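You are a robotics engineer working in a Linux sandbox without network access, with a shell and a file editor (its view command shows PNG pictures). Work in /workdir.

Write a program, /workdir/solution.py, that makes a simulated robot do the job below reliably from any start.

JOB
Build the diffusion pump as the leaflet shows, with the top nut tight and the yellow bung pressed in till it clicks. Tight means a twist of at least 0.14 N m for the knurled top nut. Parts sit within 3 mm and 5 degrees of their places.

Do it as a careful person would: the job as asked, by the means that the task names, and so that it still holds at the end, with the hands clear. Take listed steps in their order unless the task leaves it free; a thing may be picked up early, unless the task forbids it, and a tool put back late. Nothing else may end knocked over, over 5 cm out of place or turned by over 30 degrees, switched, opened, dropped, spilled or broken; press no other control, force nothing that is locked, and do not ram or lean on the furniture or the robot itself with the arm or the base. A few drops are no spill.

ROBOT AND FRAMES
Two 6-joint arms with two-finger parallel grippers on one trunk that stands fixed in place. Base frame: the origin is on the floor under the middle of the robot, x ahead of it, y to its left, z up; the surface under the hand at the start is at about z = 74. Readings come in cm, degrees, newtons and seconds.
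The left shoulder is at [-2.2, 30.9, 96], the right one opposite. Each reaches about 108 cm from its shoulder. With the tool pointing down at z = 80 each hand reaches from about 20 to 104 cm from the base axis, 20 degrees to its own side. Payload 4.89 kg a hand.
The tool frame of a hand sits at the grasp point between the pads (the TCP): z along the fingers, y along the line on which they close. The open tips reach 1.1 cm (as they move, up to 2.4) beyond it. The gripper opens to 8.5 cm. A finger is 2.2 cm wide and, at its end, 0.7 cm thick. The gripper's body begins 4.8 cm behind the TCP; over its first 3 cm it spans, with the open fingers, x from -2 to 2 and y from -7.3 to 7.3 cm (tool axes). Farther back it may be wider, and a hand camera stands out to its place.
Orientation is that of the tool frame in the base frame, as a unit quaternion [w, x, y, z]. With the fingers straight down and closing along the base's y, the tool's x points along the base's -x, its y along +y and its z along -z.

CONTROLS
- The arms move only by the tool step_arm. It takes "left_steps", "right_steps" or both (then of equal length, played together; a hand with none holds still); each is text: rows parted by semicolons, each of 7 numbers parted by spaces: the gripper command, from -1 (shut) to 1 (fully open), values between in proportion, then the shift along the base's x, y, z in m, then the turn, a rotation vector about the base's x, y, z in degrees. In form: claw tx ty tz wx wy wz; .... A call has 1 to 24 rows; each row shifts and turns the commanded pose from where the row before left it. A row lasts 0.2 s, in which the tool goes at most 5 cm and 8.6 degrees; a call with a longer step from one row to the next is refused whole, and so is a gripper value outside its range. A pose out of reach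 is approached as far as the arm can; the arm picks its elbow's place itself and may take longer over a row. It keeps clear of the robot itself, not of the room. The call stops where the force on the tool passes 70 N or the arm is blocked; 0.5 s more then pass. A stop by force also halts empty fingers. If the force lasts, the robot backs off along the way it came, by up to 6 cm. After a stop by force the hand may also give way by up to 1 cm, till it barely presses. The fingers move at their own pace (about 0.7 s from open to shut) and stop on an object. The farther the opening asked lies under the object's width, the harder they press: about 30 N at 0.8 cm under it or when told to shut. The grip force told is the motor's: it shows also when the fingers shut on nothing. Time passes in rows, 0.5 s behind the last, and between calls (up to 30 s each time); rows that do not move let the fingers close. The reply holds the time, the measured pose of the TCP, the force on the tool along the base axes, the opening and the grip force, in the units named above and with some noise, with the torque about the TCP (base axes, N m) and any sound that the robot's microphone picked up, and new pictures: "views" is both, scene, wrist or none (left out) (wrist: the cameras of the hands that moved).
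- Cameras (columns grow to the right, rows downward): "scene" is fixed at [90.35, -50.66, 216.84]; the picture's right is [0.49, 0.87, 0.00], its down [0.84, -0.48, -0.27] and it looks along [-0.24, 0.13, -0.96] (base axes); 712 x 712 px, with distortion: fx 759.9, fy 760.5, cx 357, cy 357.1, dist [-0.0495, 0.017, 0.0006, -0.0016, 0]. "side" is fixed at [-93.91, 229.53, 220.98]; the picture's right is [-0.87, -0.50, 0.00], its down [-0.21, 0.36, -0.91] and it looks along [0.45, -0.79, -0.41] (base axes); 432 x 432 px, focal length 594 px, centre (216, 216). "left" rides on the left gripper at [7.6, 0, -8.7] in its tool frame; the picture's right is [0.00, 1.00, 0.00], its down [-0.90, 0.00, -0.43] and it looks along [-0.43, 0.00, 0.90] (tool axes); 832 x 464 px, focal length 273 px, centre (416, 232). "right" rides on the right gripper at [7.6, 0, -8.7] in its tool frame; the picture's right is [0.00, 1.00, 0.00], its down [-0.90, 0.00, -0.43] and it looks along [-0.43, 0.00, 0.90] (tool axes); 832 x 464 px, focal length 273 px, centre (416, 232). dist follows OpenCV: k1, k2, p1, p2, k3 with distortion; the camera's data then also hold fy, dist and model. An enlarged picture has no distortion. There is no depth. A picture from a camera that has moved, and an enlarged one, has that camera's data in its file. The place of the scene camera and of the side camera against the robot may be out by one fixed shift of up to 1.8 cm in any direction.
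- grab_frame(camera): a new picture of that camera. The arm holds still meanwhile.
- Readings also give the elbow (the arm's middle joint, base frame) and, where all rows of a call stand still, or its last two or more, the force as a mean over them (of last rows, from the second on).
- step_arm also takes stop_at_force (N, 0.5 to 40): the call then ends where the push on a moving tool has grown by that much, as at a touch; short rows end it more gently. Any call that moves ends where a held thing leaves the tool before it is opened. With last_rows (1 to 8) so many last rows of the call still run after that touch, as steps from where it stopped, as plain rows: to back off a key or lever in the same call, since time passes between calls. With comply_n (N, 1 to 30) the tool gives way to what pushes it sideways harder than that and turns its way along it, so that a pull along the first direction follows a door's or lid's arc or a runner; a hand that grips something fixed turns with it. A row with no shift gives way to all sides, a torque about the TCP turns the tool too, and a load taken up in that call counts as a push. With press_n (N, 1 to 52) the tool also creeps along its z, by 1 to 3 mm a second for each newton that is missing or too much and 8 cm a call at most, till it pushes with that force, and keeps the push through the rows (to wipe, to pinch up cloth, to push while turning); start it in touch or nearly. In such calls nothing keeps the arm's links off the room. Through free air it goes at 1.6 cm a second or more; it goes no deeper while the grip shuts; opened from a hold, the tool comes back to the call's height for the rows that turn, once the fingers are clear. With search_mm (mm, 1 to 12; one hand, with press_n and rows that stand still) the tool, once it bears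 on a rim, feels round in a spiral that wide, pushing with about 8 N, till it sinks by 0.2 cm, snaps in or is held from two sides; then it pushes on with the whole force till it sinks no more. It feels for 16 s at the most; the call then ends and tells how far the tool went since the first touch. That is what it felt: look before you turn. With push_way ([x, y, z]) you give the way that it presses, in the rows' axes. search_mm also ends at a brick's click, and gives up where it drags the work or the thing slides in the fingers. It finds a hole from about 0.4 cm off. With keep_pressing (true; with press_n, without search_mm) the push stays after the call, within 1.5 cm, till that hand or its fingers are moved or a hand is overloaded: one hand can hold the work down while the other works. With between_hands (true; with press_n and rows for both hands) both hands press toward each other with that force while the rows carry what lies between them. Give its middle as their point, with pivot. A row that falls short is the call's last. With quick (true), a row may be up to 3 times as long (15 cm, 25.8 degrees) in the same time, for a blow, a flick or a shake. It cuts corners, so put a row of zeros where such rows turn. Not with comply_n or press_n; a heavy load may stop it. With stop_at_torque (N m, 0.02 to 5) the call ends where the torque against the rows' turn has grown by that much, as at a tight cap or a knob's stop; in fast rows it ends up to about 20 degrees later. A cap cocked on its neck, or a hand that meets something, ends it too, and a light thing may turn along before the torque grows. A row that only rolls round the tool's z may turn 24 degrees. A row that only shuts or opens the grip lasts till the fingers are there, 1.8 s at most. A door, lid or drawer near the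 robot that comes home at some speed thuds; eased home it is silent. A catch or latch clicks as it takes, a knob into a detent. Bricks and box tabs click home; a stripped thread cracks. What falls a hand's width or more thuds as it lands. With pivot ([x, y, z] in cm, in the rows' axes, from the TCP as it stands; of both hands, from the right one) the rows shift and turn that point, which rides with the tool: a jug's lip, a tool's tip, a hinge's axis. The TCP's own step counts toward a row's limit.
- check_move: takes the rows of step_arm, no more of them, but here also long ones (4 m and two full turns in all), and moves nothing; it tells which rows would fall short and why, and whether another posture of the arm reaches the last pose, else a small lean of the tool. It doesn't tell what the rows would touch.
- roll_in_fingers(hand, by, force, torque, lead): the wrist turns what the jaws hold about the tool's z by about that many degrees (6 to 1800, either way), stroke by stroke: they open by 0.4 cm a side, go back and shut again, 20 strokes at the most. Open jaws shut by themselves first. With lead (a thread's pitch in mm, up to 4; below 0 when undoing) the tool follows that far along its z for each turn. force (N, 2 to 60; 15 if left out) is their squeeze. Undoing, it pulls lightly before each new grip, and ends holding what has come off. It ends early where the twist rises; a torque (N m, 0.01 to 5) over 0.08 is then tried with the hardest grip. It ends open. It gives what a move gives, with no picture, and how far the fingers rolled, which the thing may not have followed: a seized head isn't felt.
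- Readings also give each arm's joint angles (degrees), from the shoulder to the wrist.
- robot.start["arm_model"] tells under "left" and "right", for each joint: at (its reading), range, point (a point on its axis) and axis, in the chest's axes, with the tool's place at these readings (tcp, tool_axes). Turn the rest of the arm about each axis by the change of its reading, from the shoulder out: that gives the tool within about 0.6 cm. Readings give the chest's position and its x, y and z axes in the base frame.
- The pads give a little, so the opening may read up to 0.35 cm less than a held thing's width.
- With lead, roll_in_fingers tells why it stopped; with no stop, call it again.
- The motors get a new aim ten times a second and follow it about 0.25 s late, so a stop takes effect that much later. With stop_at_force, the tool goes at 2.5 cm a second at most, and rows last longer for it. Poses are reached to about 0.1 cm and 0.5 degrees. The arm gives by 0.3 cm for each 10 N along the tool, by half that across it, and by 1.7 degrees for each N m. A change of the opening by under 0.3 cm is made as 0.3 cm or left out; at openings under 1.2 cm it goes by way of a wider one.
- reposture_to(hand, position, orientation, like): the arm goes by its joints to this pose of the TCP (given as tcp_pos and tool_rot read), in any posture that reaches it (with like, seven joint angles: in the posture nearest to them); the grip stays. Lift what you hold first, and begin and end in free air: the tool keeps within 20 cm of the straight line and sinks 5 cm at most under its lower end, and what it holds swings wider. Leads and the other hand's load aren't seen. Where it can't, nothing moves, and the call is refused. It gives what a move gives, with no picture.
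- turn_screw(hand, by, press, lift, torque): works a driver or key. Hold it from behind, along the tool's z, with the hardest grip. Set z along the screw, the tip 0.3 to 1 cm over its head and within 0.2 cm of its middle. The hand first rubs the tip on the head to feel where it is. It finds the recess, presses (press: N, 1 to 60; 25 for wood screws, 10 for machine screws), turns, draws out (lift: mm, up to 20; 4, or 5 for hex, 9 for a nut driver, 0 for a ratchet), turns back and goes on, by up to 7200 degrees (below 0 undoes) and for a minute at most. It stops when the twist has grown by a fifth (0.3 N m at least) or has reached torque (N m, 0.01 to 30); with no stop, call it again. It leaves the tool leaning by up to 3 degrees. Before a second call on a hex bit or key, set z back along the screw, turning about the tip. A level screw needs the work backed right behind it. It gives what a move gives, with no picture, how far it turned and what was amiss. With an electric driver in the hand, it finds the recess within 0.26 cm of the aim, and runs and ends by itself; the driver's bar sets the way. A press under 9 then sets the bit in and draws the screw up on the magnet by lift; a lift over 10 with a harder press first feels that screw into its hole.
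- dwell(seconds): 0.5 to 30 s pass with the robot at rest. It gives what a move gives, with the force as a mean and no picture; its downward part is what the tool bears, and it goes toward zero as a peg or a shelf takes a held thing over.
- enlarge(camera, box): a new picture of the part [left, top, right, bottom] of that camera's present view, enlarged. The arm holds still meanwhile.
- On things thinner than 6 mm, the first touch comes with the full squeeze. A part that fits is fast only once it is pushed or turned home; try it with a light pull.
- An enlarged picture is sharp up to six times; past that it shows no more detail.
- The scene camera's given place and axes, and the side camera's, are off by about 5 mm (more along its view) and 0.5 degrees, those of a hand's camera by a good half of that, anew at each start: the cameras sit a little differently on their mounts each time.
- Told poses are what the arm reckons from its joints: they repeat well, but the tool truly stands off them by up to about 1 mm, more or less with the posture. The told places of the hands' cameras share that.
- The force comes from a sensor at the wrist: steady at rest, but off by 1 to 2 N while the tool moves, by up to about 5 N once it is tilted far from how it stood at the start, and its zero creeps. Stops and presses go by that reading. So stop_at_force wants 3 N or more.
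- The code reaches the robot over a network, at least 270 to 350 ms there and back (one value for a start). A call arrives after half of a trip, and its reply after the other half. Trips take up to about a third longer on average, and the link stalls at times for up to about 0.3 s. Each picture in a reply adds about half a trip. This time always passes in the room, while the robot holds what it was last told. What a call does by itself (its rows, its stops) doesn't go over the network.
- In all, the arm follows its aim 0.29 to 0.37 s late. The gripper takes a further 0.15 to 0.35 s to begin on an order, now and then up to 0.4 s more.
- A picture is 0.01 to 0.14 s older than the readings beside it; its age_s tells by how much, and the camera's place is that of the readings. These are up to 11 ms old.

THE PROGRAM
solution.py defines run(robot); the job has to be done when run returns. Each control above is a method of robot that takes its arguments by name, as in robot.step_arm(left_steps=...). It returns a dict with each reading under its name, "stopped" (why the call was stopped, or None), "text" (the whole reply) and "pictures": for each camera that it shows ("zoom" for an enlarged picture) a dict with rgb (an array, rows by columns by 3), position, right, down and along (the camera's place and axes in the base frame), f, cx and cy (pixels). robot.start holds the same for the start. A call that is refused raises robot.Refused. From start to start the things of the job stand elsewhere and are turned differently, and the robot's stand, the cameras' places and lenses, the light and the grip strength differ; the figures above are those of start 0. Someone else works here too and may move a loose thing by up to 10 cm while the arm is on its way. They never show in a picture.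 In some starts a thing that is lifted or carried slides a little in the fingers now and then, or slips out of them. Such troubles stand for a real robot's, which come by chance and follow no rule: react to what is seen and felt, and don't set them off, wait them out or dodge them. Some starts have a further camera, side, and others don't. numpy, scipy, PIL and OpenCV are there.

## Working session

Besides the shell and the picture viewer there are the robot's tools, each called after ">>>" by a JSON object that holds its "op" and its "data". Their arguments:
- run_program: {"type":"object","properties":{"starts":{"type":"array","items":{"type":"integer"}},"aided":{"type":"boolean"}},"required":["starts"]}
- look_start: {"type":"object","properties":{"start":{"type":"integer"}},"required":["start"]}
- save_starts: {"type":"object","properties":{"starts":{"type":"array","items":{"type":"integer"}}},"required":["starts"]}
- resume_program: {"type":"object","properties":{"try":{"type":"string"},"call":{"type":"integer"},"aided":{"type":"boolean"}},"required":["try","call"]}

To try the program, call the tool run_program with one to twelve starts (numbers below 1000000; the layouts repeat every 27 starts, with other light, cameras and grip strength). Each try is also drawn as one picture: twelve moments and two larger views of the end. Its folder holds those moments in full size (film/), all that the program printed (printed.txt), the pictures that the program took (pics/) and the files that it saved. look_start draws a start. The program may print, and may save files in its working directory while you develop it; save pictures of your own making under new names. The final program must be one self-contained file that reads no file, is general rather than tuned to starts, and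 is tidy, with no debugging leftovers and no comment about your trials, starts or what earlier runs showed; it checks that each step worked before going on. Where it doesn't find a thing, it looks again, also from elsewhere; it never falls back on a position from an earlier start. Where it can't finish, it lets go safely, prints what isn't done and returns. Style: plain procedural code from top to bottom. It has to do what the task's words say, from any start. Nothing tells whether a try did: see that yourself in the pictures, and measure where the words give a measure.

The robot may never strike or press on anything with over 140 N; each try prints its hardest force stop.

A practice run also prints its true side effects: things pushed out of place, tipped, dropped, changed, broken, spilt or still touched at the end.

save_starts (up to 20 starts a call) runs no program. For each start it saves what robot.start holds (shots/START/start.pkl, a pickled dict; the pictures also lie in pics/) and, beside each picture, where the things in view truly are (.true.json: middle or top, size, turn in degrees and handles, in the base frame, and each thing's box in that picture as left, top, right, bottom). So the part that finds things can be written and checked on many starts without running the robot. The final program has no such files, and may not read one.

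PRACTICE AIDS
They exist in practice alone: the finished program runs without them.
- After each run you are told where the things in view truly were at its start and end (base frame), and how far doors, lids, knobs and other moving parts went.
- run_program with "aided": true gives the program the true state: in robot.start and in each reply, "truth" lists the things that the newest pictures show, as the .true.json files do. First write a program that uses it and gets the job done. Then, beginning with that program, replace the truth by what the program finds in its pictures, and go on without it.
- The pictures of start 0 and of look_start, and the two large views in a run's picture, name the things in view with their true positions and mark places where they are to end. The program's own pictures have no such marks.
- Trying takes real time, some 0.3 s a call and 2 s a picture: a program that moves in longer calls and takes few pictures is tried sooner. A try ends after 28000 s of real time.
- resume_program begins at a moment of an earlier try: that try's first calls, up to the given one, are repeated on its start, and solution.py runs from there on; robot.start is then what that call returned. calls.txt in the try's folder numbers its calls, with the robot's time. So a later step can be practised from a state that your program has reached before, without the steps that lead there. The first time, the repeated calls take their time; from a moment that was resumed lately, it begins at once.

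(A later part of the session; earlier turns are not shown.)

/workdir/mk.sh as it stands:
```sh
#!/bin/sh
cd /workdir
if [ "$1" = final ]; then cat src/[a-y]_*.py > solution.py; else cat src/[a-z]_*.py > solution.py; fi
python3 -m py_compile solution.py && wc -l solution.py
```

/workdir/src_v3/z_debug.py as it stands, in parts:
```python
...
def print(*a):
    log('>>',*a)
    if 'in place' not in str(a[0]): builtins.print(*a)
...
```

View /workdir/end_023.png

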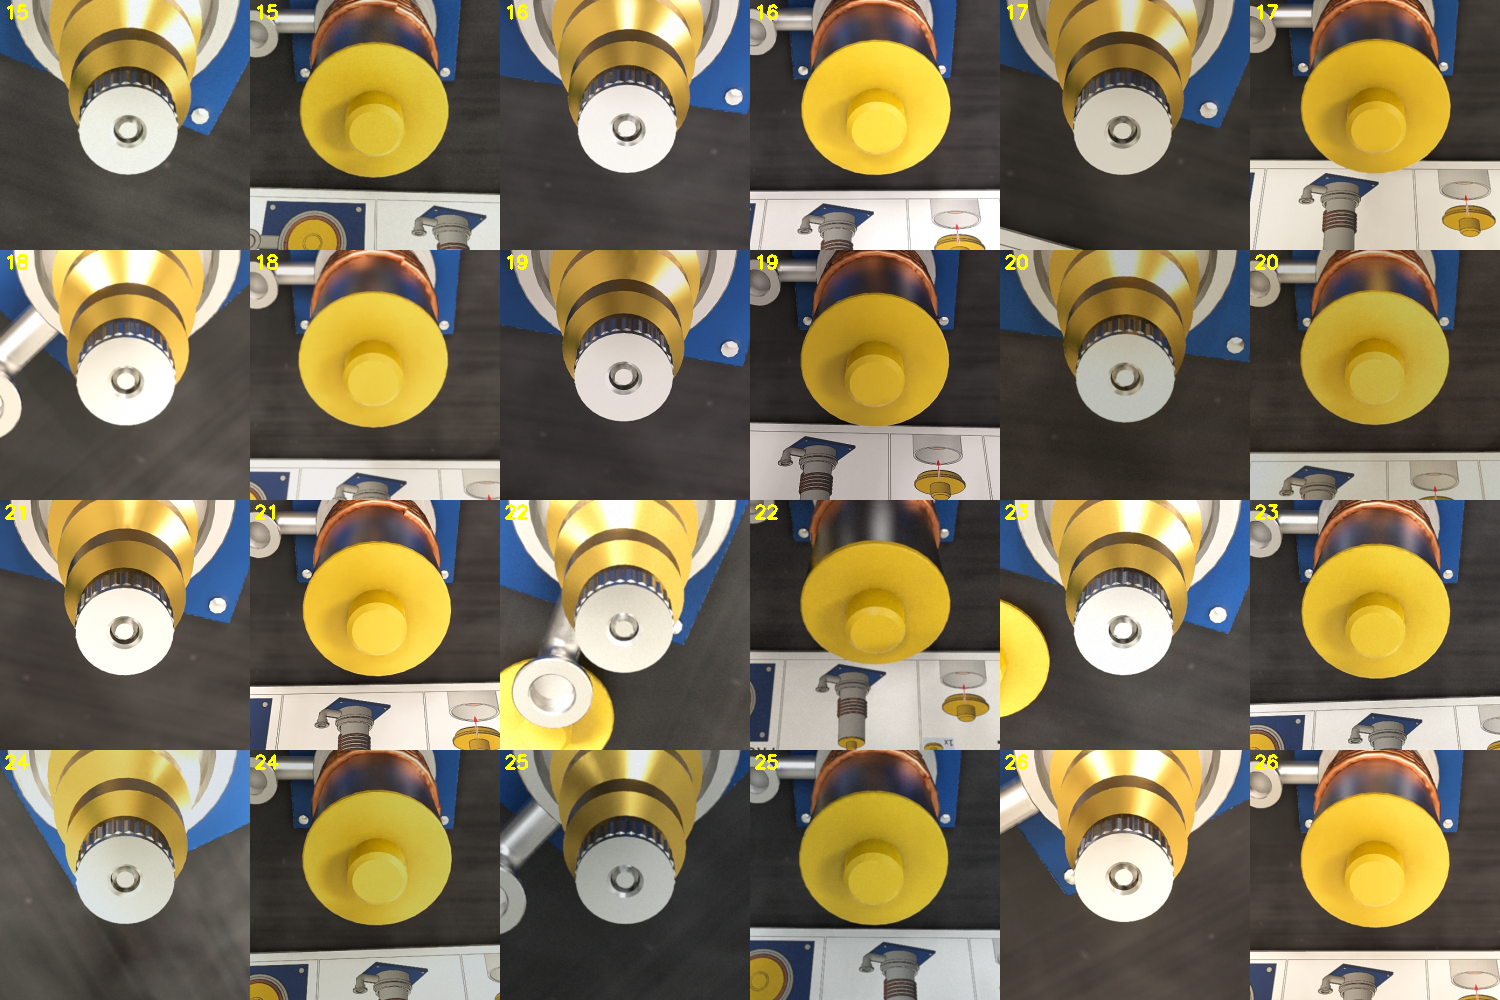

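```bash
cd /workdir && cat > allpics.py <<'EOF'
import sys,glob,os,cv2,numpy as np
d=sys.argv[1];lo,hi=int(sys.argv[2]),int(sys.argv[3]);out=sys.argv[4]
pics=[p for p in sorted(glob.glob(d+'/pics/*.png'),key=lambda p:int(os.path.basename(p).split('_')[0])) if lo<=int(os.path.basename(p).split('_')[0])<=hi]
ims=[]
for p in pics:
    im=cv2.resize(cv2.imread(p),(374,208),interpolation=cv2.INTER_AREA);cv2.putText(im,os.path.basename(p)[:-4],(4,16),0,.5,(0,255,255),2);ims.append(im)
while len(ims)%4: ims.append(ims[0]*0)
cv2.imwrite(out,np.vstack([np.hstack(ims[i:i+4]) for i in range(0,len(ims),4)]))
EOF
for s in 15 16 19 23 24 26; do echo $s: $(ls runs/023_start$s/pics | grep png | sed 's/.png//;s/_zoom/z/;s/_right/R/;s/_left/L/' | tr '\n' ' '); done
for s in 15 16 17 18 19 20 21 22 23 24 25 26; do echo -n "$s: "; grep -B1 roll_in runs/023_start$s/calls.txt | awk '{printf "%s ", $2}'; echo; done; grep -h "seat top nut" runs/02[12]_start*/log.txt | cut -c1-160
```

```text
15: 000L 000R 000_scene 000_side 004R 006R 007z 010z 012z 015z 018z 020z 023R 024z 026z 027z 028z 029z 030z 031z 032z 034z 035z 036z 040R 041z 052z 063z 067R 068z 079z 090z 094R 095z 106z 116z 119R 120z 130z 140z 143R 144z 145z 154R 155z 159R 160z 173z 190z 192z 203R 204z 212R 213z 217R 218z 219z 230z 239z 243R 244z 253z 261z 265R 266z 274z 283z 286R 287z 296z 311z 314R 315z 325z 333z 336R 337z 347z 357z 361R 362z 370R 371z 374R 375z 384R 385z 388R 389z 396z 398R 399z 403R 404z 414z 422z
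16: 000L 000R 000_scene 000_side 003R 006R 007z 009z 012z 014z 017z 020z 023R 024z 025z 026z 027z 028z 029z 031z 032z 033z 036R 038R 039z 041z 045R 046z 056z 059z 069R 070z 082z 093z 096R 097z 109z 118z 122R 123z 133R 134z 137R 138z 150z 159z 162R 163z 174z 183z 187R 188z 189z 198z 200z 209R 210z 221z 230z 235R 236z 247z 249z 258R 259z 268z 277z 281R 282z 293z 301z 306R 307z 315z 317z 326R 327z 335R 336z 339R 340z 348z 364z 367R 368z 376z 378z 387R 388z 398z 405z 409R 410z 418z 420z 428R 429z 440z 448z 451R 452z 463z 471z
19: 000L 000R 000_scene 000_side 004R 006R 007z 010z 012z 015z 018z 020z 023R 025z 026z 027z 028z 029z 030z 031z 033z 035R 036z 039R 041z 042z 046R 047z 060z 071z 075R 076z 088z 090z 100R 101z 102z 115z 124z 128R 129z 130z 142z 151z 156R 157z 167z 176z 179R 180z 182z 193z 202z 205R 206z 214z 216R 217z 220R 221z 230z 239z 242R 243z 255z 263z 267R 268z 269z 277z 293z 296R 297z 305z 307z 316R 317z 327z 335z 338R 339z 349z 358z 362R 363z 374z 382z
23: 000L 000R 000_scene 000_side 004R 006R 007z 010z 012z 015z 017z 020z 022R 023z 025z 026z 027z 028z 029z 030z 031z 033z 034z 035z 039R 040z 051z 062z 066R 067z 068z 081z 091z 094R 095z 108z 118z 123R 124z 133z 143z 146R 147z 159z 168z 171R 172z 180z 182R 183z 187R 188z 197z 206z 209R 210z 211z 221z 230z 233R 234z 243z 258z 261R 262z 263z 274z 281z 284R 285z 296z 305z 310R 311z 321z 330z
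24: 000L 000R 000_scene 000_side 004R 006R 007z 010z 012z 015z 018z 020z 023R 024z 026z 027z 028z 029z 030z 031z 032z 034z 035z 036z 041R 042z 051z 056R 057z 061R 062z 075z 086z 089R 090z 103z 113z 116R 117z 129z 139z 142R 143z 144z 153z 163z 166R 167z 178z 188z 191R 192z 193z 203z 212z 215R 216z 227z 236z 239R 240z 249z 265z 269R 270z 281z 288z 291R 292z 303z 311z 314R 315z 317z 327z 336z
26: 000L 000R 000_scene 000_side 004R 006R 007z 010z 012z 015z 017z 020z 022R 023z 025z 026z 027z 028z 029z 030z 031z 033z 035R 036z 039R 042R 046R 049R 050z 054R 055z 065z 068z 079R 080z 093z 103z 106R 107z 116z 118R 119z 122R 124z 136z 145z 149R 150z 151z 152z 162z 172z 175R 176z 185z 194z 198R 199z 210z 219z 222R 223z 233R 234z 237R 238z 247z 256z 259R 260z 271z 280z 283R 284z 293z 307z 310R 311z 321z 329z 332R 333z 343z 353z 357R 358z 369z 377z
15: 544.1 609.1 670.6 705.1 
16: 616.9 680.0 740.6 775.4 
17: 424.4 490.6 555.6 592.1 
18: 438.1 504.2 567.4 602.5 
19: 482.4 548.0 609.7 645.0 
20: 448.0 511.6 573.1 608.1 
21: 629.5 696.0 759.1 795.3 
22: 458.8 523.9 589.0 640.8 
23: 417.3 481.6 544.3 579.5 
24: 449.3 515.9 578.9 624.8 
25: 412.8 476.9 538.8 575.1 
26: 509.5 573.7 636.0 671.1 
[202 546]   seat top nut -0.05 0.85 v52  TRUE [66.6, -31.0, 87.3] 0
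[216 582]   seat top nut -0.05 0.85 v61  TRUE [71.6, -31.0, 87.3] 0
[211 580]   seat top nut 0.1 0.84 v55  TRUE [71.6, -36.0, 87.3] 0
[275 707]   seat top nut 0.05 0.87 v81  TRUE [66.6, -31.0, 87.3] 0
[265 689]   seat top nut 0.0 0.8 v70  TRUE [76.6, -31.0, 87.3] 0
[301 792]   seat top nut 0.05 0.82 v81  TRUE [66.6, -31.0, 87.3] 0
[274 731]   seat top nut 0.05 0.87 v71  TRUE [76.6, -31.0, 87.3] 0
[221 622]   seat top nut 0.15 0.76 v64  TRUE [66.6, -31.0, 87.3] 0
[340 868]   seat top nut 0.05 0.83 v79  TRUE [71.6, -31.0, 87.3] 0
[257 691]   seat top nut 0.1 0.83 v77  TRUE [71.6, -36.0, 87.3] 0
[349 890]   seat top nut 0.0 0.87 v99  TRUE [66.6, -31.0, 87.3] 0
[310 833]   seat top nut 0.15 0.86 v77  TRUE [66.6, -31.0, 87.3] 0
```

```bash
cd /workdir && cp solution.py final_v1.py && cat > pairs.py <<'EOF'
import cv2,numpy as np
sets=[('15',['388_right','389_zoom','396_zoom','398_right']),('19',['205_right','206_zoom','214_zoom','216_right']),('23',['171_right','172_zoom','180_zoom','182_right']),('24',['041_right','042_zoom','051_zoom','056_right']),('26',['106_right','107_zoom','116_zoom','118_right']),('16',['409_right','418_zoom','420_zoom','428_right'])]
rows=[]
for s,ps in sets:
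    ims=[]
    for p in ps:
        im=cv2.resize(cv2.imread(f'runs/023_start{s}/pics/{p}.png'),(416,232),interpolation=cv2.INTER_AREA);cv2.putText(im,s+' '+p,(4,16),0,.5,(0,255,255),2);ims.append(im)
    rows.append(np.hstack(ims))
cv2.imwrite('pairs.png',np.vstack(rows))
EOF
python pairs.py
```

```text
(no output)
```

View /workdir/pairs.png

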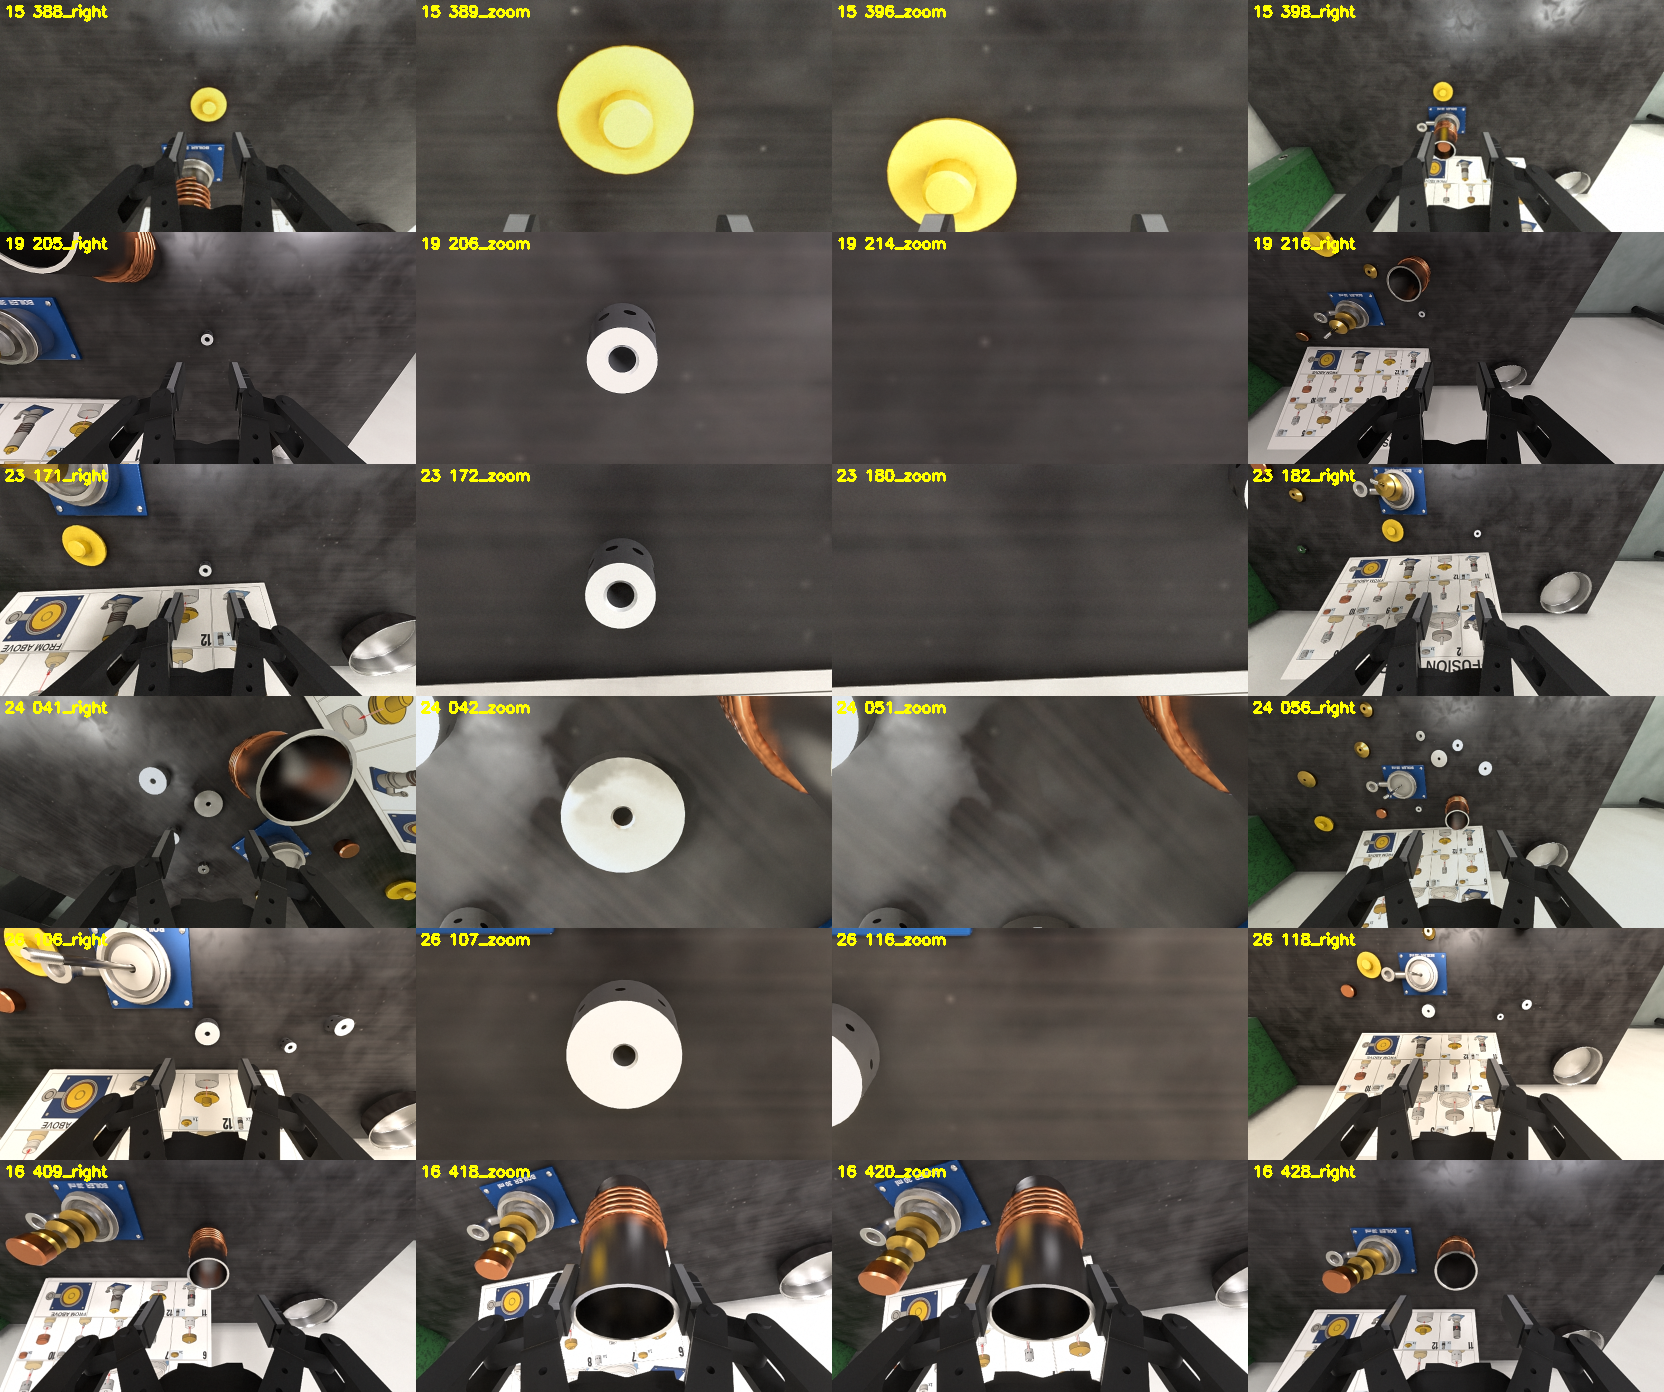

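```bash
cd /workdir && cat > solution.py <<'EOF'
def run(robot):
    print(robot.start["text"][:1500])
    r = robot.roll_in_fingers(hand="right", by=1800, lead=1.0, torque=0.2, force=20)
    print('-----'); print(r["text"][:1800])
    r = robot.roll_in_fingers(hand="right", by=60, lead=1.0, torque=0.15, force=20)
    print('-----'); print(r["text"][:1800])
EOF
```

```text
(no output)
```

>>> {"op": "resume_program", "data": {"try": "023_start22", "call": 222}}

```text
start 22: the program ran to its end; ended at 653 s after 2 calls; force stops 0; side effects: none; picture: runs/024_start22/film.png
truly, at the start (base frame, cm): splash plate middle [74.3, -18.5, 74.4], turned -6.0 degrees; large chimney middle [74.9, -29.5, 75.2], turned -77.0 degrees; large jet skirt middle [94.0, -52.0, 74.7], turned 179.0 degrees; medium chimney middle [92.2, -19.1, 75.1], turned -153.0 degrees; medium jet skirt middle [77.5, -48.7, 74.7], turned -135.0 degrees; small chimney middle [94.3, -3.1, 75.0], turned 91.0 degrees; small jet skirt middle [92.2, -58.5, 74.7], turned 111.0 degrees; copper cold cap middle [88.7, -65.2, 74.8], turned 2.0 degrees; pump barrel middle [80.0, -1.6, 80.2], turned -102.0 degrees; knurled top nut middle [76.8, -38.7, 74.6], turned -74.0 degrees; inlet bung middle [87.2, -42.1, 75.2], turned -172.0 degrees; cap middle [26.7, -64.5, 92.7], turned -171.0 degrees; lab bottle middle [26.7, -64.5, 86.6], turned -171.0 degrees
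truly, at the end (base frame, cm): splash plate middle [86.6, -31.0, 77.8], turned -9.0 degrees; large chimney middle [86.7, -31.0, 79.5], turned -70.0 degrees; large jet skirt middle [86.6, -31.0, 80.5], turned 157.0 degrees; medium chimney middle [86.7, -31.0, 82.4], turned -162.0 degrees; medium jet skirt middle [86.6, -31.0, 83.3], turned -147.0 degrees; small chimney middle [86.7, -30.9, 85.1], turned -3.0 degrees; small jet skirt middle [86.6, -31.0, 85.9], turned -143.0 degrees; copper cold cap middle [88.7, -65.2, 74.8], turned 2.0 degrees; pump barrel middle [80.0, -1.6, 80.2], turned -102.0 degrees; knurled top nut middle [86.6, -31.0, 87.2], turned 109.0 degrees; inlet bung middle [87.2, -42.1, 75.2], turned -172.0 degrees; diffusion pump leaflet middle [112.5, -31.0, 87.3], turned -90.0 degrees
: [37.99, 43.96, 116.01]
left_tool_rot: [0.0, -0.001, 1.0, 0.0]
left_ft_force: [-0.3, 0.2, 0.7]
left_mean force: [-0.31, 0.35, 0.5]
left_torque: [-0.03, -0.03, -0.01]
left_finger_gap: 8.51
left_finger_force: 0.0
left_joint angles: [-28.3, -27.4, 0.0, 107.9, 80.5, 90.0, -28.2]
left_elbow: [-10.9, 32.1, 133.71]
right_tcp_pos: [86.51, -31.03, 88.87]
right_tool_rot: [0.003, 0.965, 0.261, 0.004]
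right_ft_force: [-0.8, -1.1, 0.2]
right_mean force: [-0.78, -0.91, 0.12]
right_torque: [0.18, -0.12, 0.02]
right_finger_gap: 3.17
right_finger_force: 0.0
right_joint angles: [-1.6, 49.3, 0.0, 56.5, 106.4, 90.3, 148.2]
right_elbow: [38.21, -42.2, 123.72]
chest position: [0.0, 0.02, 96.0]
chest axes: [[1.0, 0.0, 0.0], [0.0, 1.0, 0.0], [0.0, 0.0, 1.0]]
fingers rolled: 900.0
strokes: 6
-----
t: 640.8
left_tcp_pos: [37.99, 43.96, 116.01]
left_tool_rot: [0.0, -0.001, 1.0, 0.0]
left_ft_force: [-0.1, 0.8, 0.4]
left_mean force: [-0.01, 0.76, 0.32]
left_torque: [-0.1, -0.02, -0.01]
left_finger_gap: 8.51
left_finger_force: 0.1
left_joint angles: [-28.3, -27.4, 0.0, 107.9, 80.5, 90.0, -28.2]
left_elbow: [-10.9, 32.1, 133.71]
right_tcp_pos: [86.6, -31.02, 88.78]
right_tool_rot: [0.003, 0.574, 0.819, -0.001]
right_ft_force: [-0.5, -0.5, 0.2]
right_mean force: [-0.34, -0.64, 0.07]
right_torque: [0.07, -0.07, 0.01]
right_finger_gap: 3.2
right_finger_force: 0.0
right_joint angles: [-1.6, 49.7, 0.0, 55.9, 105.8, 90.3, 68.4]
right_elbow: [38.38, -42.2, 123.5]
chest position: [0.0, 0.02, 96.0]
chest axes: [[1.0, 0.0, 0.0], [0.0, 1.0, 0.0], [0.0, 0.0, 1.0]]
fingers rolled: 371.0
strokes: 6
stopped: the twist at the wrist rose to the torque asked for
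-----
t: 653.3
left_tcp_pos: [37.99, 43.96, 116.01]
left_tool_rot: [0.0, 0.0, 1.0, 0.0]
left_ft_force: [0.0, 0.6, 0.0]
left_mean force: [-0.07, 0.66, 0.3]
left_torque: [-0.1, 0.01, -0.01]
left_finger_gap: 8.51
left_finger_force: 0.0
left_joint angles: [-28.3, -27.4, 0.0, 107.9, 80.5, 90.0, -28.2]
left_elbow: [-10.9, 32.1, 133.71]
right_tcp_pos: [86.6, -31.02, 88.78]
right_tool_rot: [0.003, 0.574, 0.819, -0.001]
right_ft_force: [-1.4, -0.8, -0.2]
right_mean force: [-1.1, -1.03, -0.11]
right_torque: [0.13, -0.19, 0.02]
right_finger_gap: 3.2
right_finger_force: 0.1
right_joint angles: [-1.6, 49.7, 0.0, 55.8, 105.7, 90.3, 68.4]
right_elbow: [38.38, -42.2, 123.5]
chest position: [0.0, 0.02, 96.0]
chest axes: [[1.0, 0.0, 0.0], [0.0, 1.0, 0.0], [0.0, 0.0, 1.0]]
fingers rolled: 0.0
strokes: 2
stopped: the twist at the wrist rose to the torque asked for
```

```bash
cd /workdir && ./mk.sh final && cmp solution.py final_v1.py
```

```text
1693 solution.py
```

>>> {"op": "run_program", "data": {"starts": [101,202,303,404,505,606,707,808,909,1010,1111,1212]}}

```text
start 101: the program ran to its end; ended at 13 s after 7 calls; force stops 0; side effects: none; picture: runs/025_start101/film.png
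truly, at the start (base frame, cm): splash plate middle [59.0, -19.0, 74.4], turned -132.0 degrees; large chimney middle [59.0, -1.3, 75.2], turned 143.0 degrees; large jet skirt middle [57.1, -46.4, 74.7], turned 2.0 degrees; medium chimney middle [77.0, -32.9, 75.1], turned 110.0 degrees; medium jet skirt middle [57.3, -30.4, 74.7], turned -87.0 degrees; small chimney middle [75.6, -0.2, 75.0], turned -9.0 degrees; small jet skirt middle [54.9, -64.4, 74.7], turned -130.0 degrees; copper cold cap middle [76.3, -41.6, 74.8], turned -29.0 degrees; pump barrel middle [71.0, -10.2, 80.2], turned -70.0 degrees; knurled top nut middle [90.8, -60.3, 74.6], turned -30.0 degrees; inlet bung middle [66.5, -69.4, 75.2], turned -79.0 degrees
truly, at the end (base frame, cm): splash plate middle [59.0, -19.0, 74.4], turned -132.0 degrees; large chimney middle [59.0, -1.3, 75.2], turned 143.0 degrees; large jet skirt middle [57.1, -46.4, 74.7], turned 2.0 degrees; medium chimney middle [77.0, -32.9, 75.1], turned 110.0 degrees; medium jet skirt middle [57.3, -30.4, 74.7], turned -87.0 degrees; small chimney middle [75.6, -0.2, 75.0], turned -9.0 degrees; small jet skirt middle [54.9, -64.4, 74.7], turned -130.0 degrees; copper cold cap middle [76.3, -41.6, 74.8], turned -29.0 degrees; pump barrel middle [71.0, -10.2, 80.2], turned -70.0 degrees; knurled top nut middle [90.8, -60.3, 74.6], turned -30.0 degrees; inlet bung middle [66.5, -69.4, 75.2], turned -79.0 degrees
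Stopped: the bench was not found. Not done: splash plate, large chimney, large skirt, medium chimney, medium skirt, small chimney, small skirt, top nut, cold cap, barrel, bung.

start 202: the program ran to its end; ended at 812 s after 308 calls; force stops 0; side effects: none; picture: runs/025_start202/film.png
truly, at the start (base frame, cm): splash plate middle [75.3, -19.7, 74.4], turned -171.0 degrees; large chimney middle [83.2, -36.8, 75.2], turned 28.0 degrees; large jet skirt middle [52.2, -35.6, 74.7], turned 31.0 degrees; medium chimney middle [91.5, -3.0, 75.1], turned 124.0 degrees; medium jet skirt middle [59.5, -26.6, 74.7], turned -5.0 degrees; small chimney middle [77.2, -27.4, 75.0], turned 0.0 degrees; small jet skirt middle [72.6, -47.6, 74.7], turned -4.0 degrees; copper cold cap middle [68.6, -74.9, 74.8], turned -136.0 degrees; pump barrel middle [57.6, -18.1, 80.2], turned -121.0 degrees; knurled top nut middle [76.4, -55.6, 74.6], turned -124.0 degrees; inlet bung middle [51.5, -57.5, 75.2], turned -119.0 degrees; cap middle [11.7, -69.5, 92.7], turned -171.0 degrees; lab bottle middle [11.7, -69.5, 86.6], turned -171.0 degrees
truly, at the end (base frame, cm): splash plate middle [71.6, -35.9, 77.8], turned -165.0 degrees; large chimney middle [71.7, -35.9, 79.5], turned 28.0 degrees; large jet skirt middle [71.7, -35.9, 80.5], turned 31.0 degrees; medium chimney middle [71.6, -36.0, 82.4], turned 140.0 degrees; medium jet skirt middle [71.6, -35.9, 83.3], turned 25.0 degrees; small chimney middle [71.7, -35.9, 85.1], turned -81.0 degrees; small jet skirt middle [71.6, -36.0, 85.9], turned -102.0 degrees; pump barrel middle [71.6, -36.0, 83.6], turned -124.0 degrees; knurled top nut middle [71.6, -36.0, 87.3], turned -155.0 degrees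; inlet bung middle [71.6, -36.0, 90.3], turned -122.0 degrees
splash plate: in place
large chimney: the fingers shut to 0.0 cm, which is not its width
large chimney: in place
large skirt: in place
medium chimney: in place
medium skirt: in place
small chimney: in place
small skirt: in place
top nut: in place
cold cap: in place
barrel: in place
bung: in place

start 303: the program ran to its end; ended at 885 s after 358 calls; force stops 0; side effects: none; picture: runs/025_start303/film.png
truly, at the start (base frame, cm): splash plate middle [48.2, -15.7, 74.4], turned 131.0 degrees; large chimney middle [61.3, 5.4, 75.2], turned -90.0 degrees; large jet skirt middle [46.0, -54.2, 74.7], turned -143.0 degrees; medium chimney middle [73.3, -42.1, 75.1], turned 99.0 degrees; medium jet skirt middle [76.0, -53.1, 74.7], turned -34.0 degrees; small chimney middle [56.8, -43.2, 75.0], turned 24.0 degrees; small jet skirt middle [92.4, -54.8, 74.7], turned 83.0 degrees; copper cold cap middle [68.3, -42.9, 74.8], turned -2.0 degrees; pump barrel middle [55.0, -24.6, 80.2], turned -8.0 degrees; knurled top nut middle [80.8, -58.9, 74.6], turned 1.0 degrees; inlet bung middle [63.8, -54.0, 75.2], turned -8.0 degrees; cap middle [6.7, -64.5, 92.7], turned -171.0 degrees
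truly, at the end (base frame, cm): splash plate middle [66.6, -31.0, 77.8], turned 136.0 degrees; large chimney middle [66.7, -31.0, 79.5], turned -89.0 degrees; large jet skirt middle [66.7, -31.0, 80.5], turned -142.0 degrees; medium chimney middle [66.7, -31.0, 82.4], turned 99.0 degrees; medium jet skirt middle [66.7, -31.0, 83.3], turned -35.0 degrees; small chimney middle [66.7, -30.9, 85.1], turned 25.0 degrees; copper cold cap middle [66.6, -31.0, 87.5], turned 51.0 degrees; pump barrel middle [66.6, -31.0, 83.6], turned -8.0 degrees; knurled top nut middle [66.6, -31.0, 87.3], turned -33.0 degrees; inlet bung middle [66.6, -31.0, 90.3], turned -8.0 degrees
splash plate: in place
large chimney: in place
large skirt: in place
medium chimney: in place
medium skirt: caught 2.7 cm too high
medium skirt: in place
small chimney: in place
small skirt: in place
top nut: caught 0.6 cm too high
top nut: caught 0.6 cm too high
top nut: caught 0.7 cm too high
top nut: caught 0.3 cm too high
top nut: caught 0.3 cm too high
top nut: caught 0.8 cm too high
top nut: caught 0.6 cm too high
top nut: caught 0.6 cm too high
top nut: it does not go on
top nut: in place
cold cap: in place
barrel: in place
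bung: in place

start 404: the program ran to its end; ended at 802 s after 315 calls; force stops 0; side effects: none; picture: runs/025_start404/film.png
truly, at the start (base frame, cm): splash plate middle [88.6, -3.2, 74.4], turned 15.0 degrees; large chimney middle [80.0, -22.8, 75.2], turned 94.0 degrees; large jet skirt middle [49.2, -26.4, 74.7], turned -175.0 degrees; medium chimney middle [79.0, -2.9, 75.1], turned -122.0 degrees; medium jet skirt middle [59.1, -42.4, 74.7], turned -37.0 degrees; small chimney middle [82.4, -9.7, 75.0], turned 6.0 degrees; small jet skirt middle [62.6, -28.9, 74.7], turned -109.0 degrees; copper cold cap middle [75.5, -51.8, 74.8], turned 160.0 degrees; pump barrel middle [59.2, -6.5, 80.2], turned -110.0 degrees; knurled top nut middle [54.9, -31.3, 74.6], turned 145.0 degrees; inlet bung middle [69.4, -44.6, 75.2], turned 80.0 degrees
truly, at the end (base frame, cm): splash plate middle [71.6, -31.0, 77.8], turned 12.0 degrees; large chimney middle [71.7, -31.0, 79.5], turned 96.0 degrees; large jet skirt middle [71.6, -30.9, 80.5], turned -175.0 degrees; medium chimney middle [71.7, -31.0, 82.4], turned -127.0 degrees; medium jet skirt middle [71.7, -31.0, 83.3], turned -37.0 degrees; small chimney middle [71.6, -31.0, 85.1], turned 5.0 degrees; small jet skirt middle [71.7, -31.0, 85.9], turned -109.0 degrees; copper cold cap middle [71.7, -31.0, 87.5], turned 160.0 degrees; pump barrel middle [71.7, -31.0, 83.6], turned -110.0 degrees; knurled top nut middle [71.6, -31.0, 87.3], turned 102.0 degrees; inlet bung middle [71.7, -31.0, 90.3], turned 42.0 degrees
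splash plate: in place
large chimney: in place
large skirt: in place
medium chimney: the fingers shut to 0.0 cm, which is not its width
medium chimney: in place
medium skirt: in place
small chimney: in place
small skirt: in place
top nut: in place
cold cap: in place
barrel: in place
bung: in place

start 505: the program ran to its end; ended at 837 s after 318 calls; force stops 0; side effects: none; picture: runs/025_start505/film.png
truly, at the start (base frame, cm): splash plate middle [77.4, -0.4, 74.4], turned -139.0 degrees; large chimney middle [95.1, -8.7, 75.2], turned -9.0 degrees; large jet skirt middle [72.8, -47.6, 74.7], turned 122.0 degrees; medium chimney middle [92.1, -24.7, 75.1], turned -152.0 degrees; medium jet skirt middle [83.1, -51.3, 74.7], turned -118.0 degrees; small chimney middle [87.4, -8.4, 75.0], turned -58.0 degrees; small jet skirt middle [76.6, -28.4, 74.7], turned 30.0 degrees; copper cold cap middle [95.2, -57.5, 74.8], turned 46.0 degrees; pump barrel middle [76.5, -17.1, 80.2], turned 88.0 degrees; knurled top nut middle [68.4, -54.9, 74.6], turned -49.0 degrees; inlet bung middle [70.8, -36.6, 75.2], turned -50.0 degrees; cap middle [26.7, -69.5, 92.7], turned -171.0 degrees; lab bottle middle [26.7, -69.5, 86.6], turned -171.0 degrees
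truly, at the end (base frame, cm): splash plate middle [86.6, -36.0, 77.8], turned -134.0 degrees; large chimney middle [86.6, -35.9, 79.5], turned 72.0 degrees; large jet skirt middle [86.6, -36.0, 80.5], turned 122.0 degrees; medium chimney middle [86.6, -36.0, 82.4], turned -151.0 degrees; medium jet skirt middle [86.7, -35.9, 83.3], turned -133.0 degrees; small chimney middle [86.6, -36.0, 85.1], turned -58.0 degrees; copper cold cap middle [86.6, -36.0, 87.5], turned 16.0 degrees; pump barrel middle [86.6, -36.0, 83.6], turned 88.0 degrees; knurled top nut middle [86.6, -36.0, 87.3], turned -80.0 degrees; inlet bung middle [86.6, -36.0, 90.3], turned -50.0 degrees; cap middle [26.7, -69.5, 92.7], turned -171.0 degrees
splash plate: in place
large chimney: in place
large skirt: in place
medium chimney: in place
medium skirt: in place
small chimney: in place
small skirt: in place
top nut: in place
cold cap: in place
barrel: in place
bung: in place

start 606: the program ran to its end; ended at 389 s after 215 calls; force stops 0; side effects: none; picture: runs/025_start606/film.png
truly, at the start (base frame, cm): splash plate middle [66.1, -14.6, 74.4], turned -77.0 degrees; large chimney middle [60.5, -24.0, 75.2], turned 28.0 degrees; large jet skirt middle [71.8, -45.8, 74.7], turned 169.0 degrees; medium chimney middle [56.0, -17.0, 75.1], turned 66.0 degrees; medium jet skirt middle [51.7, -42.9, 74.7], turned 0.0 degrees; small chimney middle [66.2, -41.7, 75.0], turned 128.0 degrees; small jet skirt middle [56.8, -31.1, 74.7], turned -94.0 degrees; copper cold cap middle [91.9, -66.3, 74.8], turned 13.0 degrees; pump barrel middle [76.9, 7.9, 80.2], turned 179.0 degrees; knurled top nut middle [56.5, -58.8, 74.6], turned -129.0 degrees; inlet bung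 middle [87.9, -53.0, 75.2], turned 83.0 degrees
truly, at the end (base frame, cm): splash plate middle [71.6, -31.0, 77.8], turned -70.0 degrees; large chimney middle [71.6, -31.0, 79.5], turned 33.0 degrees; large jet skirt middle [71.6, -31.0, 80.5], turned -134.0 degrees; medium chimney middle [71.6, -31.0, 82.4], turned 70.0 degrees; medium jet skirt middle [71.7, -31.0, 83.3], turned 0.0 degrees; small chimney middle [69.3, -38.6, 74.9], turned 180.0 degrees; small jet skirt middle [56.8, -31.1, 74.7], turned -94.0 degrees; copper cold cap middle [91.9, -66.3, 74.8], turned 13.0 degrees; pump barrel middle [76.9, 7.9, 80.2], turned 179.0 degrees; knurled top nut middle [56.5, -58.8, 74.6], turned -129.0 degrees; inlet bung middle [87.9, -53.0, 75.2], turned 83.0 degrees
splash plate: in place
large chimney: in place
large skirt: in place
medium chimney: in place
medium skirt: in place
small chimney: the small chimney slipped out of the fingers
small chimney: no hand can get at it
small chimney: no hand can get at it
small chimney: no hand can get at it
small chimney: no hand can get at it
small chimney: no hand can get at it
small chimney: no hand can get at it
small chimney: no hand can get at it
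small chimney: no hand can get at it
small chimney: no hand can get at it
small chimney: no hand can get at it
small chimney: no hand can get at it
small chimney: no hand can get at it
small chimney: no hand can get at it
small chimney: no hand can get at it
small chimney: no hand can get at it
Stopped: the small chimney could not be fitted. Not done: small chimney, small skirt, top nut, cold cap, barrel, bung.

start 707: the program ran to its end; ended at 706 s after 273 calls; force stops 0; side effects: none; picture: runs/025_start707/film.png
truly, at the start (base frame, cm): splash plate middle [59.7, -9.1, 74.4], turned -153.0 degrees; large chimney middle [76.8, -17.2, 75.2], turned 128.0 degrees; large jet skirt middle [66.9, -21.5, 74.7], turned 167.0 degrees; medium chimney middle [53.5, -28.0, 75.1], turned -95.0 degrees; medium jet skirt middle [80.9, -57.4, 74.7], turned -78.0 degrees; small chimney middle [83.2, -16.9, 75.0], turned -61.0 degrees; small jet skirt middle [60.5, -43.4, 74.7], turned -138.0 degrees; copper cold cap middle [81.0, -70.6, 74.8], turned -36.0 degrees; pump barrel middle [79.8, -28.8, 80.2], turned -156.0 degrees; knurled top nut middle [73.8, -56.6, 74.6], turned 87.0 degrees; inlet bung middle [81.8, -44.4, 75.2], turned -159.0 degrees
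truly, at the end (base frame, cm): splash plate middle [71.6, -36.0, 77.8], turned -155.0 degrees; large chimney middle [71.6, -36.0, 79.5], turned 128.0 degrees; large jet skirt middle [71.7, -36.0, 80.5], turned 164.0 degrees; medium chimney middle [71.7, -36.0, 82.4], turned -95.0 degrees; medium jet skirt middle [71.6, -36.0, 83.3], turned -78.0 degrees; small chimney middle [71.6, -36.0, 85.1], turned -62.0 degrees; small jet skirt middle [71.6, -36.0, 85.9], turned -137.0 degrees; copper cold cap middle [71.6, -36.0, 87.5], turned -36.0 degrees; pump barrel middle [71.6, -36.0, 83.6], turned -156.0 degrees; knurled top nut middle [71.6, -36.0, 87.3], turned 42.0 degrees; inlet bung middle [71.6, -36.0, 90.3], turned -159.0 degrees
splash plate: in place
large chimney: in place
large skirt: in place
medium chimney: in place
medium skirt: in place
small chimney: in place
small skirt: in place
top nut: in place
cold cap: in place
barrel: in place
bung: in place

start 808: the program ran to its end; ended at 693 s after 272 calls; force stops 0; side effects: none; picture: runs/025_start808/film.png
truly, at the start (base frame, cm): splash plate middle [82.6, -12.9, 74.4], turned -82.0 degrees; large chimney middle [77.8, 2.1, 75.2], turned 71.0 degrees; large jet skirt middle [83.4, -41.3, 74.7], turned 59.0 degrees; medium chimney middle [80.6, -5.6, 75.1], turned -118.0 degrees; medium jet skirt middle [71.3, -55.1, 74.7], turned -87.0 degrees; small chimney middle [63.4, -10.8, 75.0], turned 95.0 degrees; small jet skirt middle [68.8, -16.2, 74.7], turned -146.0 degrees; copper cold cap middle [79.4, -70.9, 74.8], turned -129.0 degrees; pump barrel middle [65.2, -29.1, 80.2], turned 122.0 degrees; knurled top nut middle [76.8, -60.7, 74.6], turned 11.0 degrees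; inlet bung middle [72.4, -44.1, 75.2], turned -132.0 degrees; cap middle [16.7, -64.5, 92.7], turned -171.0 degrees; lab bottle middle [16.7, -64.5, 86.6], turned -171.0 degrees
truly, at the end (base frame, cm): splash plate middle [76.7, -30.9, 77.8], turned -79.0 degrees; large chimney middle [76.6, -30.9, 79.5], turned 76.0 degrees; large jet skirt middle [76.7, -30.9, 80.5], turned 77.0 degrees; medium chimney middle [76.7, -31.0, 82.4], turned -118.0 degrees; medium jet skirt middle [76.6, -31.0, 83.3], turned -87.0 degrees; small chimney middle [76.6, -31.0, 85.1], turned 95.0 degrees; small jet skirt middle [76.6, -31.0, 85.9], turned -147.0 degrees; copper cold cap middle [76.7, -30.9, 87.5], turned -129.0 degrees; pump barrel middle [76.7, -31.0, 83.6], turned 123.0 degrees; knurled top nut middle [76.6, -31.0, 87.3], turned -38.0 degrees; inlet bung middle [76.7, -31.0, 90.3], turned -139.0 degrees; cap middle [16.7, -64.5, 92.7], turned -171.0 degrees
splash plate: in place
large chimney: in place
large skirt: in place
medium chimney: in place
medium skirt: in place
small chimney: in place
small skirt: in place
top nut: in place
cold cap: in place
barrel: in place
bung: in place

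start 909: the program ran to its end; ended at 724 s after 277 calls; force stops 0; side effects: none; picture: runs/025_start909/film.png
truly, at the start (base frame, cm): splash plate middle [75.2, -7.9, 74.4], turned -96.0 degrees; large chimney middle [55.0, -29.7, 75.2], turned -68.0 degrees; large jet skirt middle [81.1, -38.8, 74.7], turned 14.0 degrees; medium chimney middle [62.2, -38.3, 75.1], turned 34.0 degrees; medium jet skirt middle [77.6, -64.7, 74.7], turned -51.0 degrees; small chimney middle [66.3, -30.6, 75.0], turned 54.0 degrees; small jet skirt middle [79.6, -55.4, 74.7], turned -33.0 degrees; copper cold cap middle [85.1, -63.3, 74.8], turned -97.0 degrees; pump barrel middle [77.3, -18.1, 80.2], turned 154.0 degrees; knurled top nut middle [69.0, -52.9, 74.6], turned -106.0 degrees; inlet bung middle [58.8, -46.8, 75.2], turned -140.0 degrees
truly, at the end (base frame, cm): splash plate middle [71.6, -40.9, 77.8], turned -79.0 degrees; large chimney middle [71.6, -41.0, 79.5], turned -78.0 degrees; large jet skirt middle [71.7, -40.9, 80.5], turned 28.0 degrees; medium chimney middle [71.6, -40.9, 82.4], turned 35.0 degrees; medium jet skirt middle [71.7, -41.0, 83.3], turned -51.0 degrees; small chimney middle [71.7, -40.9, 85.1], turned 83.0 degrees; small jet skirt middle [71.6, -41.0, 85.9], turned -34.0 degrees; copper cold cap middle [71.6, -40.9, 87.5], turned -97.0 degrees; pump barrel middle [71.7, -41.0, 83.6], turned 154.0 degrees; knurled top nut middle [71.6, -41.0, 87.3], turned 176.0 degrees; inlet bung middle [71.7, -41.0, 90.3], turned -140.0 degrees
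splash plate: in place
large chimney: in place
large skirt: in place
medium chimney: in place
medium skirt: in place
small chimney: in place
small skirt: in place
top nut: in place
cold cap: in place
barrel: in place
bung: in place

start 1010: the program ran to its end; ended at 749 s after 295 calls; force stops 0; side effects: none; picture: runs/025_start1010/film.png
truly, at the start (base frame, cm): splash plate middle [59.3, -10.6, 74.4], turned 150.0 degrees; large chimney middle [69.5, -10.4, 75.2], turned -140.0 degrees; large jet skirt middle [76.6, -56.8, 74.7], turned 133.0 degrees; medium chimney middle [66.9, -18.2, 75.1], turned 171.0 degrees; medium jet skirt middle [53.9, -56.9, 74.7], turned 176.0 degrees; small chimney middle [55.3, -20.0, 75.0], turned 13.0 degrees; small jet skirt middle [72.2, -16.8, 74.7], turned -45.0 degrees; copper cold cap middle [53.5, -29.6, 74.8], turned 129.0 degrees; pump barrel middle [87.0, -1.7, 80.2], turned -75.0 degrees; knurled top nut middle [67.3, -66.0, 74.6], turned 19.0 degrees; inlet bung middle [67.5, -58.7, 75.2], turned 14.0 degrees
truly, at the end (base frame, cm): splash plate middle [66.6, -31.0, 77.8], turned 149.0 degrees; large chimney middle [66.6, -31.0, 79.5], turned -143.0 degrees; large jet skirt middle [66.6, -31.0, 80.5], turned 138.0 degrees; medium chimney middle [66.6, -31.0, 82.4], turned 171.0 degrees; medium jet skirt middle [66.7, -31.0, 83.3], turned 175.0 degrees; small chimney middle [66.6, -31.0, 85.1], turned 13.0 degrees; small jet skirt middle [66.6, -31.0, 85.9], turned -45.0 degrees; copper cold cap middle [66.6, -31.0, 87.5], turned 129.0 degrees; pump barrel middle [66.6, -30.9, 83.6], turned -75.0 degrees; knurled top nut middle [66.6, -31.0, 87.3], turned 22.0 degrees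; inlet bung middle [66.6, -30.9, 90.3], turned 14.0 degrees
splash plate: in place
large chimney: in place
large skirt: in place
medium chimney: in place
medium skirt: in place
small chimney: in place
small skirt: in place
top nut: in place
cold cap: in place
barrel: in place
bung: in place

start 1111: the program ran to its end; ended at 703 s after 270 calls; force stops 0; side effects: none; picture: runs/025_start1111/film.png
truly, at the start (base frame, cm): splash plate middle [73.9, -11.5, 74.4], turned 129.0 degrees; large chimney middle [80.3, 0.6, 75.2], turned 160.0 degrees; large jet skirt middle [76.3, -59.5, 74.7], turned -142.0 degrees; medium chimney middle [57.7, -37.4, 75.1], turned -93.0 degrees; medium jet skirt middle [79.0, -72.2, 74.7], turned 109.0 degrees; small chimney middle [64.8, -17.2, 75.0], turned 13.0 degrees; small jet skirt middle [66.9, -47.6, 74.7], turned 91.0 degrees; copper cold cap middle [78.6, -44.7, 74.8], turned -114.0 degrees; pump barrel middle [56.6, -5.2, 80.2], turned 107.0 degrees; knurled top nut middle [60.2, -57.0, 74.6], turned -7.0 degrees; inlet bung middle [64.6, -39.2, 75.2], turned 108.0 degrees; cap middle [11.7, -64.5, 92.7], turned -171.0 degrees; lab bottle middle [11.7, -64.5, 86.6], turned -171.0 degrees
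truly, at the end (base frame, cm): splash plate middle [71.7, -31.0, 77.8], turned 133.0 degrees; large chimney middle [71.7, -31.0, 79.5], turned 158.0 degrees; large jet skirt middle [71.6, -31.0, 80.5], turned -141.0 degrees; medium chimney middle [71.6, -31.0, 82.4], turned -105.0 degrees; medium jet skirt middle [71.6, -30.9, 83.3], turned 109.0 degrees; small chimney middle [71.7, -31.0, 85.1], turned 14.0 degrees; small jet skirt middle [71.6, -30.9, 85.9], turned 91.0 degrees; copper cold cap middle [71.7, -30.9, 87.5], turned -114.0 degrees; pump barrel middle [71.7, -31.0, 83.6], turned 107.0 degrees; knurled top nut middle [71.6, -31.0, 87.3], turned -48.0 degrees; inlet bung middle [71.7, -31.0, 90.3], turned 100.0 degrees
splash plate: in place
large chimney: in place
large skirt: in place
medium chimney: in place
medium skirt: in place
small chimney: in place
small skirt: in place
top nut: in place
cold cap: in place
barrel: in place
bung: in place

start 1212: the program ran to its end; ended at 731 s after 275 calls; force stops 0; side effects: none; picture: runs/025_start1212/film.png
truly, at the start (base frame, cm): splash plate middle [74.7, -15.7, 74.4], turned 130.0 degrees; large chimney middle [72.2, -7.7, 75.2], turned -66.0 degrees; large jet skirt middle [75.5, -59.6, 74.7], turned -21.0 degrees; medium chimney middle [66.5, -15.4, 75.1], turned -171.0 degrees; medium jet skirt middle [67.6, -41.1, 74.7], turned -90.0 degrees; small chimney middle [84.6, -27.5, 75.0], turned 162.0 degrees; small jet skirt middle [58.8, -37.5, 74.7], turned -159.0 degrees; copper cold cap middle [86.6, -40.1, 74.8], turned 28.0 degrees; pump barrel middle [83.0, -15.5, 80.2], turned 96.0 degrees; knurled top nut middle [64.3, -24.9, 74.6], turned -119.0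 degrees; inlet bung middle [90.7, -60.8, 75.2], turned 114.0 degrees; lab bottle middle [16.7, -64.5, 86.6], turned -171.0 degrees; lab beaker middle [4.8, -64.5, 84.5], turned -178.0 degrees
truly, at the end (base frame, cm): splash plate middle [76.7, -31.0, 77.8], turned -98.0 degrees; large chimney middle [76.7, -30.9, 79.5], turned -73.0 degrees; large jet skirt middle [76.6, -31.0, 80.5], turned -14.0 degrees; medium chimney middle [76.6, -31.0, 82.4], turned -172.0 degrees; medium jet skirt middle [76.6, -30.9, 83.3], turned -90.0 degrees; small jet skirt middle [76.6, -31.0, 85.9], turned -160.0 degrees; copper cold cap middle [76.6, -31.0, 87.5], turned 27.0 degrees; pump barrel middle [76.7, -31.0, 83.6], turned 97.0 degrees; knurled top nut middle [76.6, -31.0, 87.3], turned -157.0 degrees; inlet bung middle [76.7, -31.0, 90.3], turned 118.0 degrees
splash plate: in place
large chimney: in place
large skirt: in place
medium chimney: in place
medium skirt: in place
small chimney: in place
small skirt: in place
top nut: in place
cold cap: in place
barrel: in place
bung: in place
```

```bash
cd /workdir && ls runs/025_start101/pics; python allpics.py runs/025_start101 0 99 a.png; for s in 303 606; do echo $s: $(ls runs/025_start$s/pics | grep png | sed 's/.png//;s/_zoom/z/;s/_right/R/;s/_left/L/' | tr '\n' ' '); done
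```

```text
000_left.json
000_left.png
000_right.json
000_right.png
000_scene.json
000_scene.png
000_side.json
000_side.png
004_right.json
004_right.png
006_right.json
006_right.png
009_right.json
009_right.png
303: 000L 000R 000_scene 000_side 004R 006R 007z 010z 012z 015z 018z 020z 023R 024z 026z 027z 028z 029z 030z 031z 033z 034z 035z 038R 039z 040z 045R 046z 047z 048z 049z 062z 073z 077R 078z 089z 099z 102R 103z 115z 124z 128R 129z 139z 149z 152R 153z 164z 170z 179z 181R 182z 186R 187z 196z 205z 210R 211z 220z 222z 231R 232z 243z 252z 255R 256z 265z 269z 273z 278z 282z 286z 290z 295z 301z 303z 312R 313z 323z 338z 342R 343z 353z 361z 364R 365z 375z 384z 388R 389z 400z 408z
606: 000L 000R 000_scene 000_side 004R 006R 007z 010z 012z 015z 018z 020z 023R 024z 025z 026z 027z 028z 029z 031z 032z 033z 034z 035z 038R 039z 042R 045R 048R 051R 052z 056R 057z 070z 081z 084R 085z 098z 108z 112R 113z 125z 135z 139R 140z 149z 158z 162R 163z 173z 182z 187R 188z 198z 200z 204z 206R 207z 209R 210z 212R 213z 215R 216z 218R 219z 222R 223z 225R 226z 228R 229z 231R 232z 234R 235z 237R 238z 240R 241z 244R 245z 247R 248z 250R 251z
```

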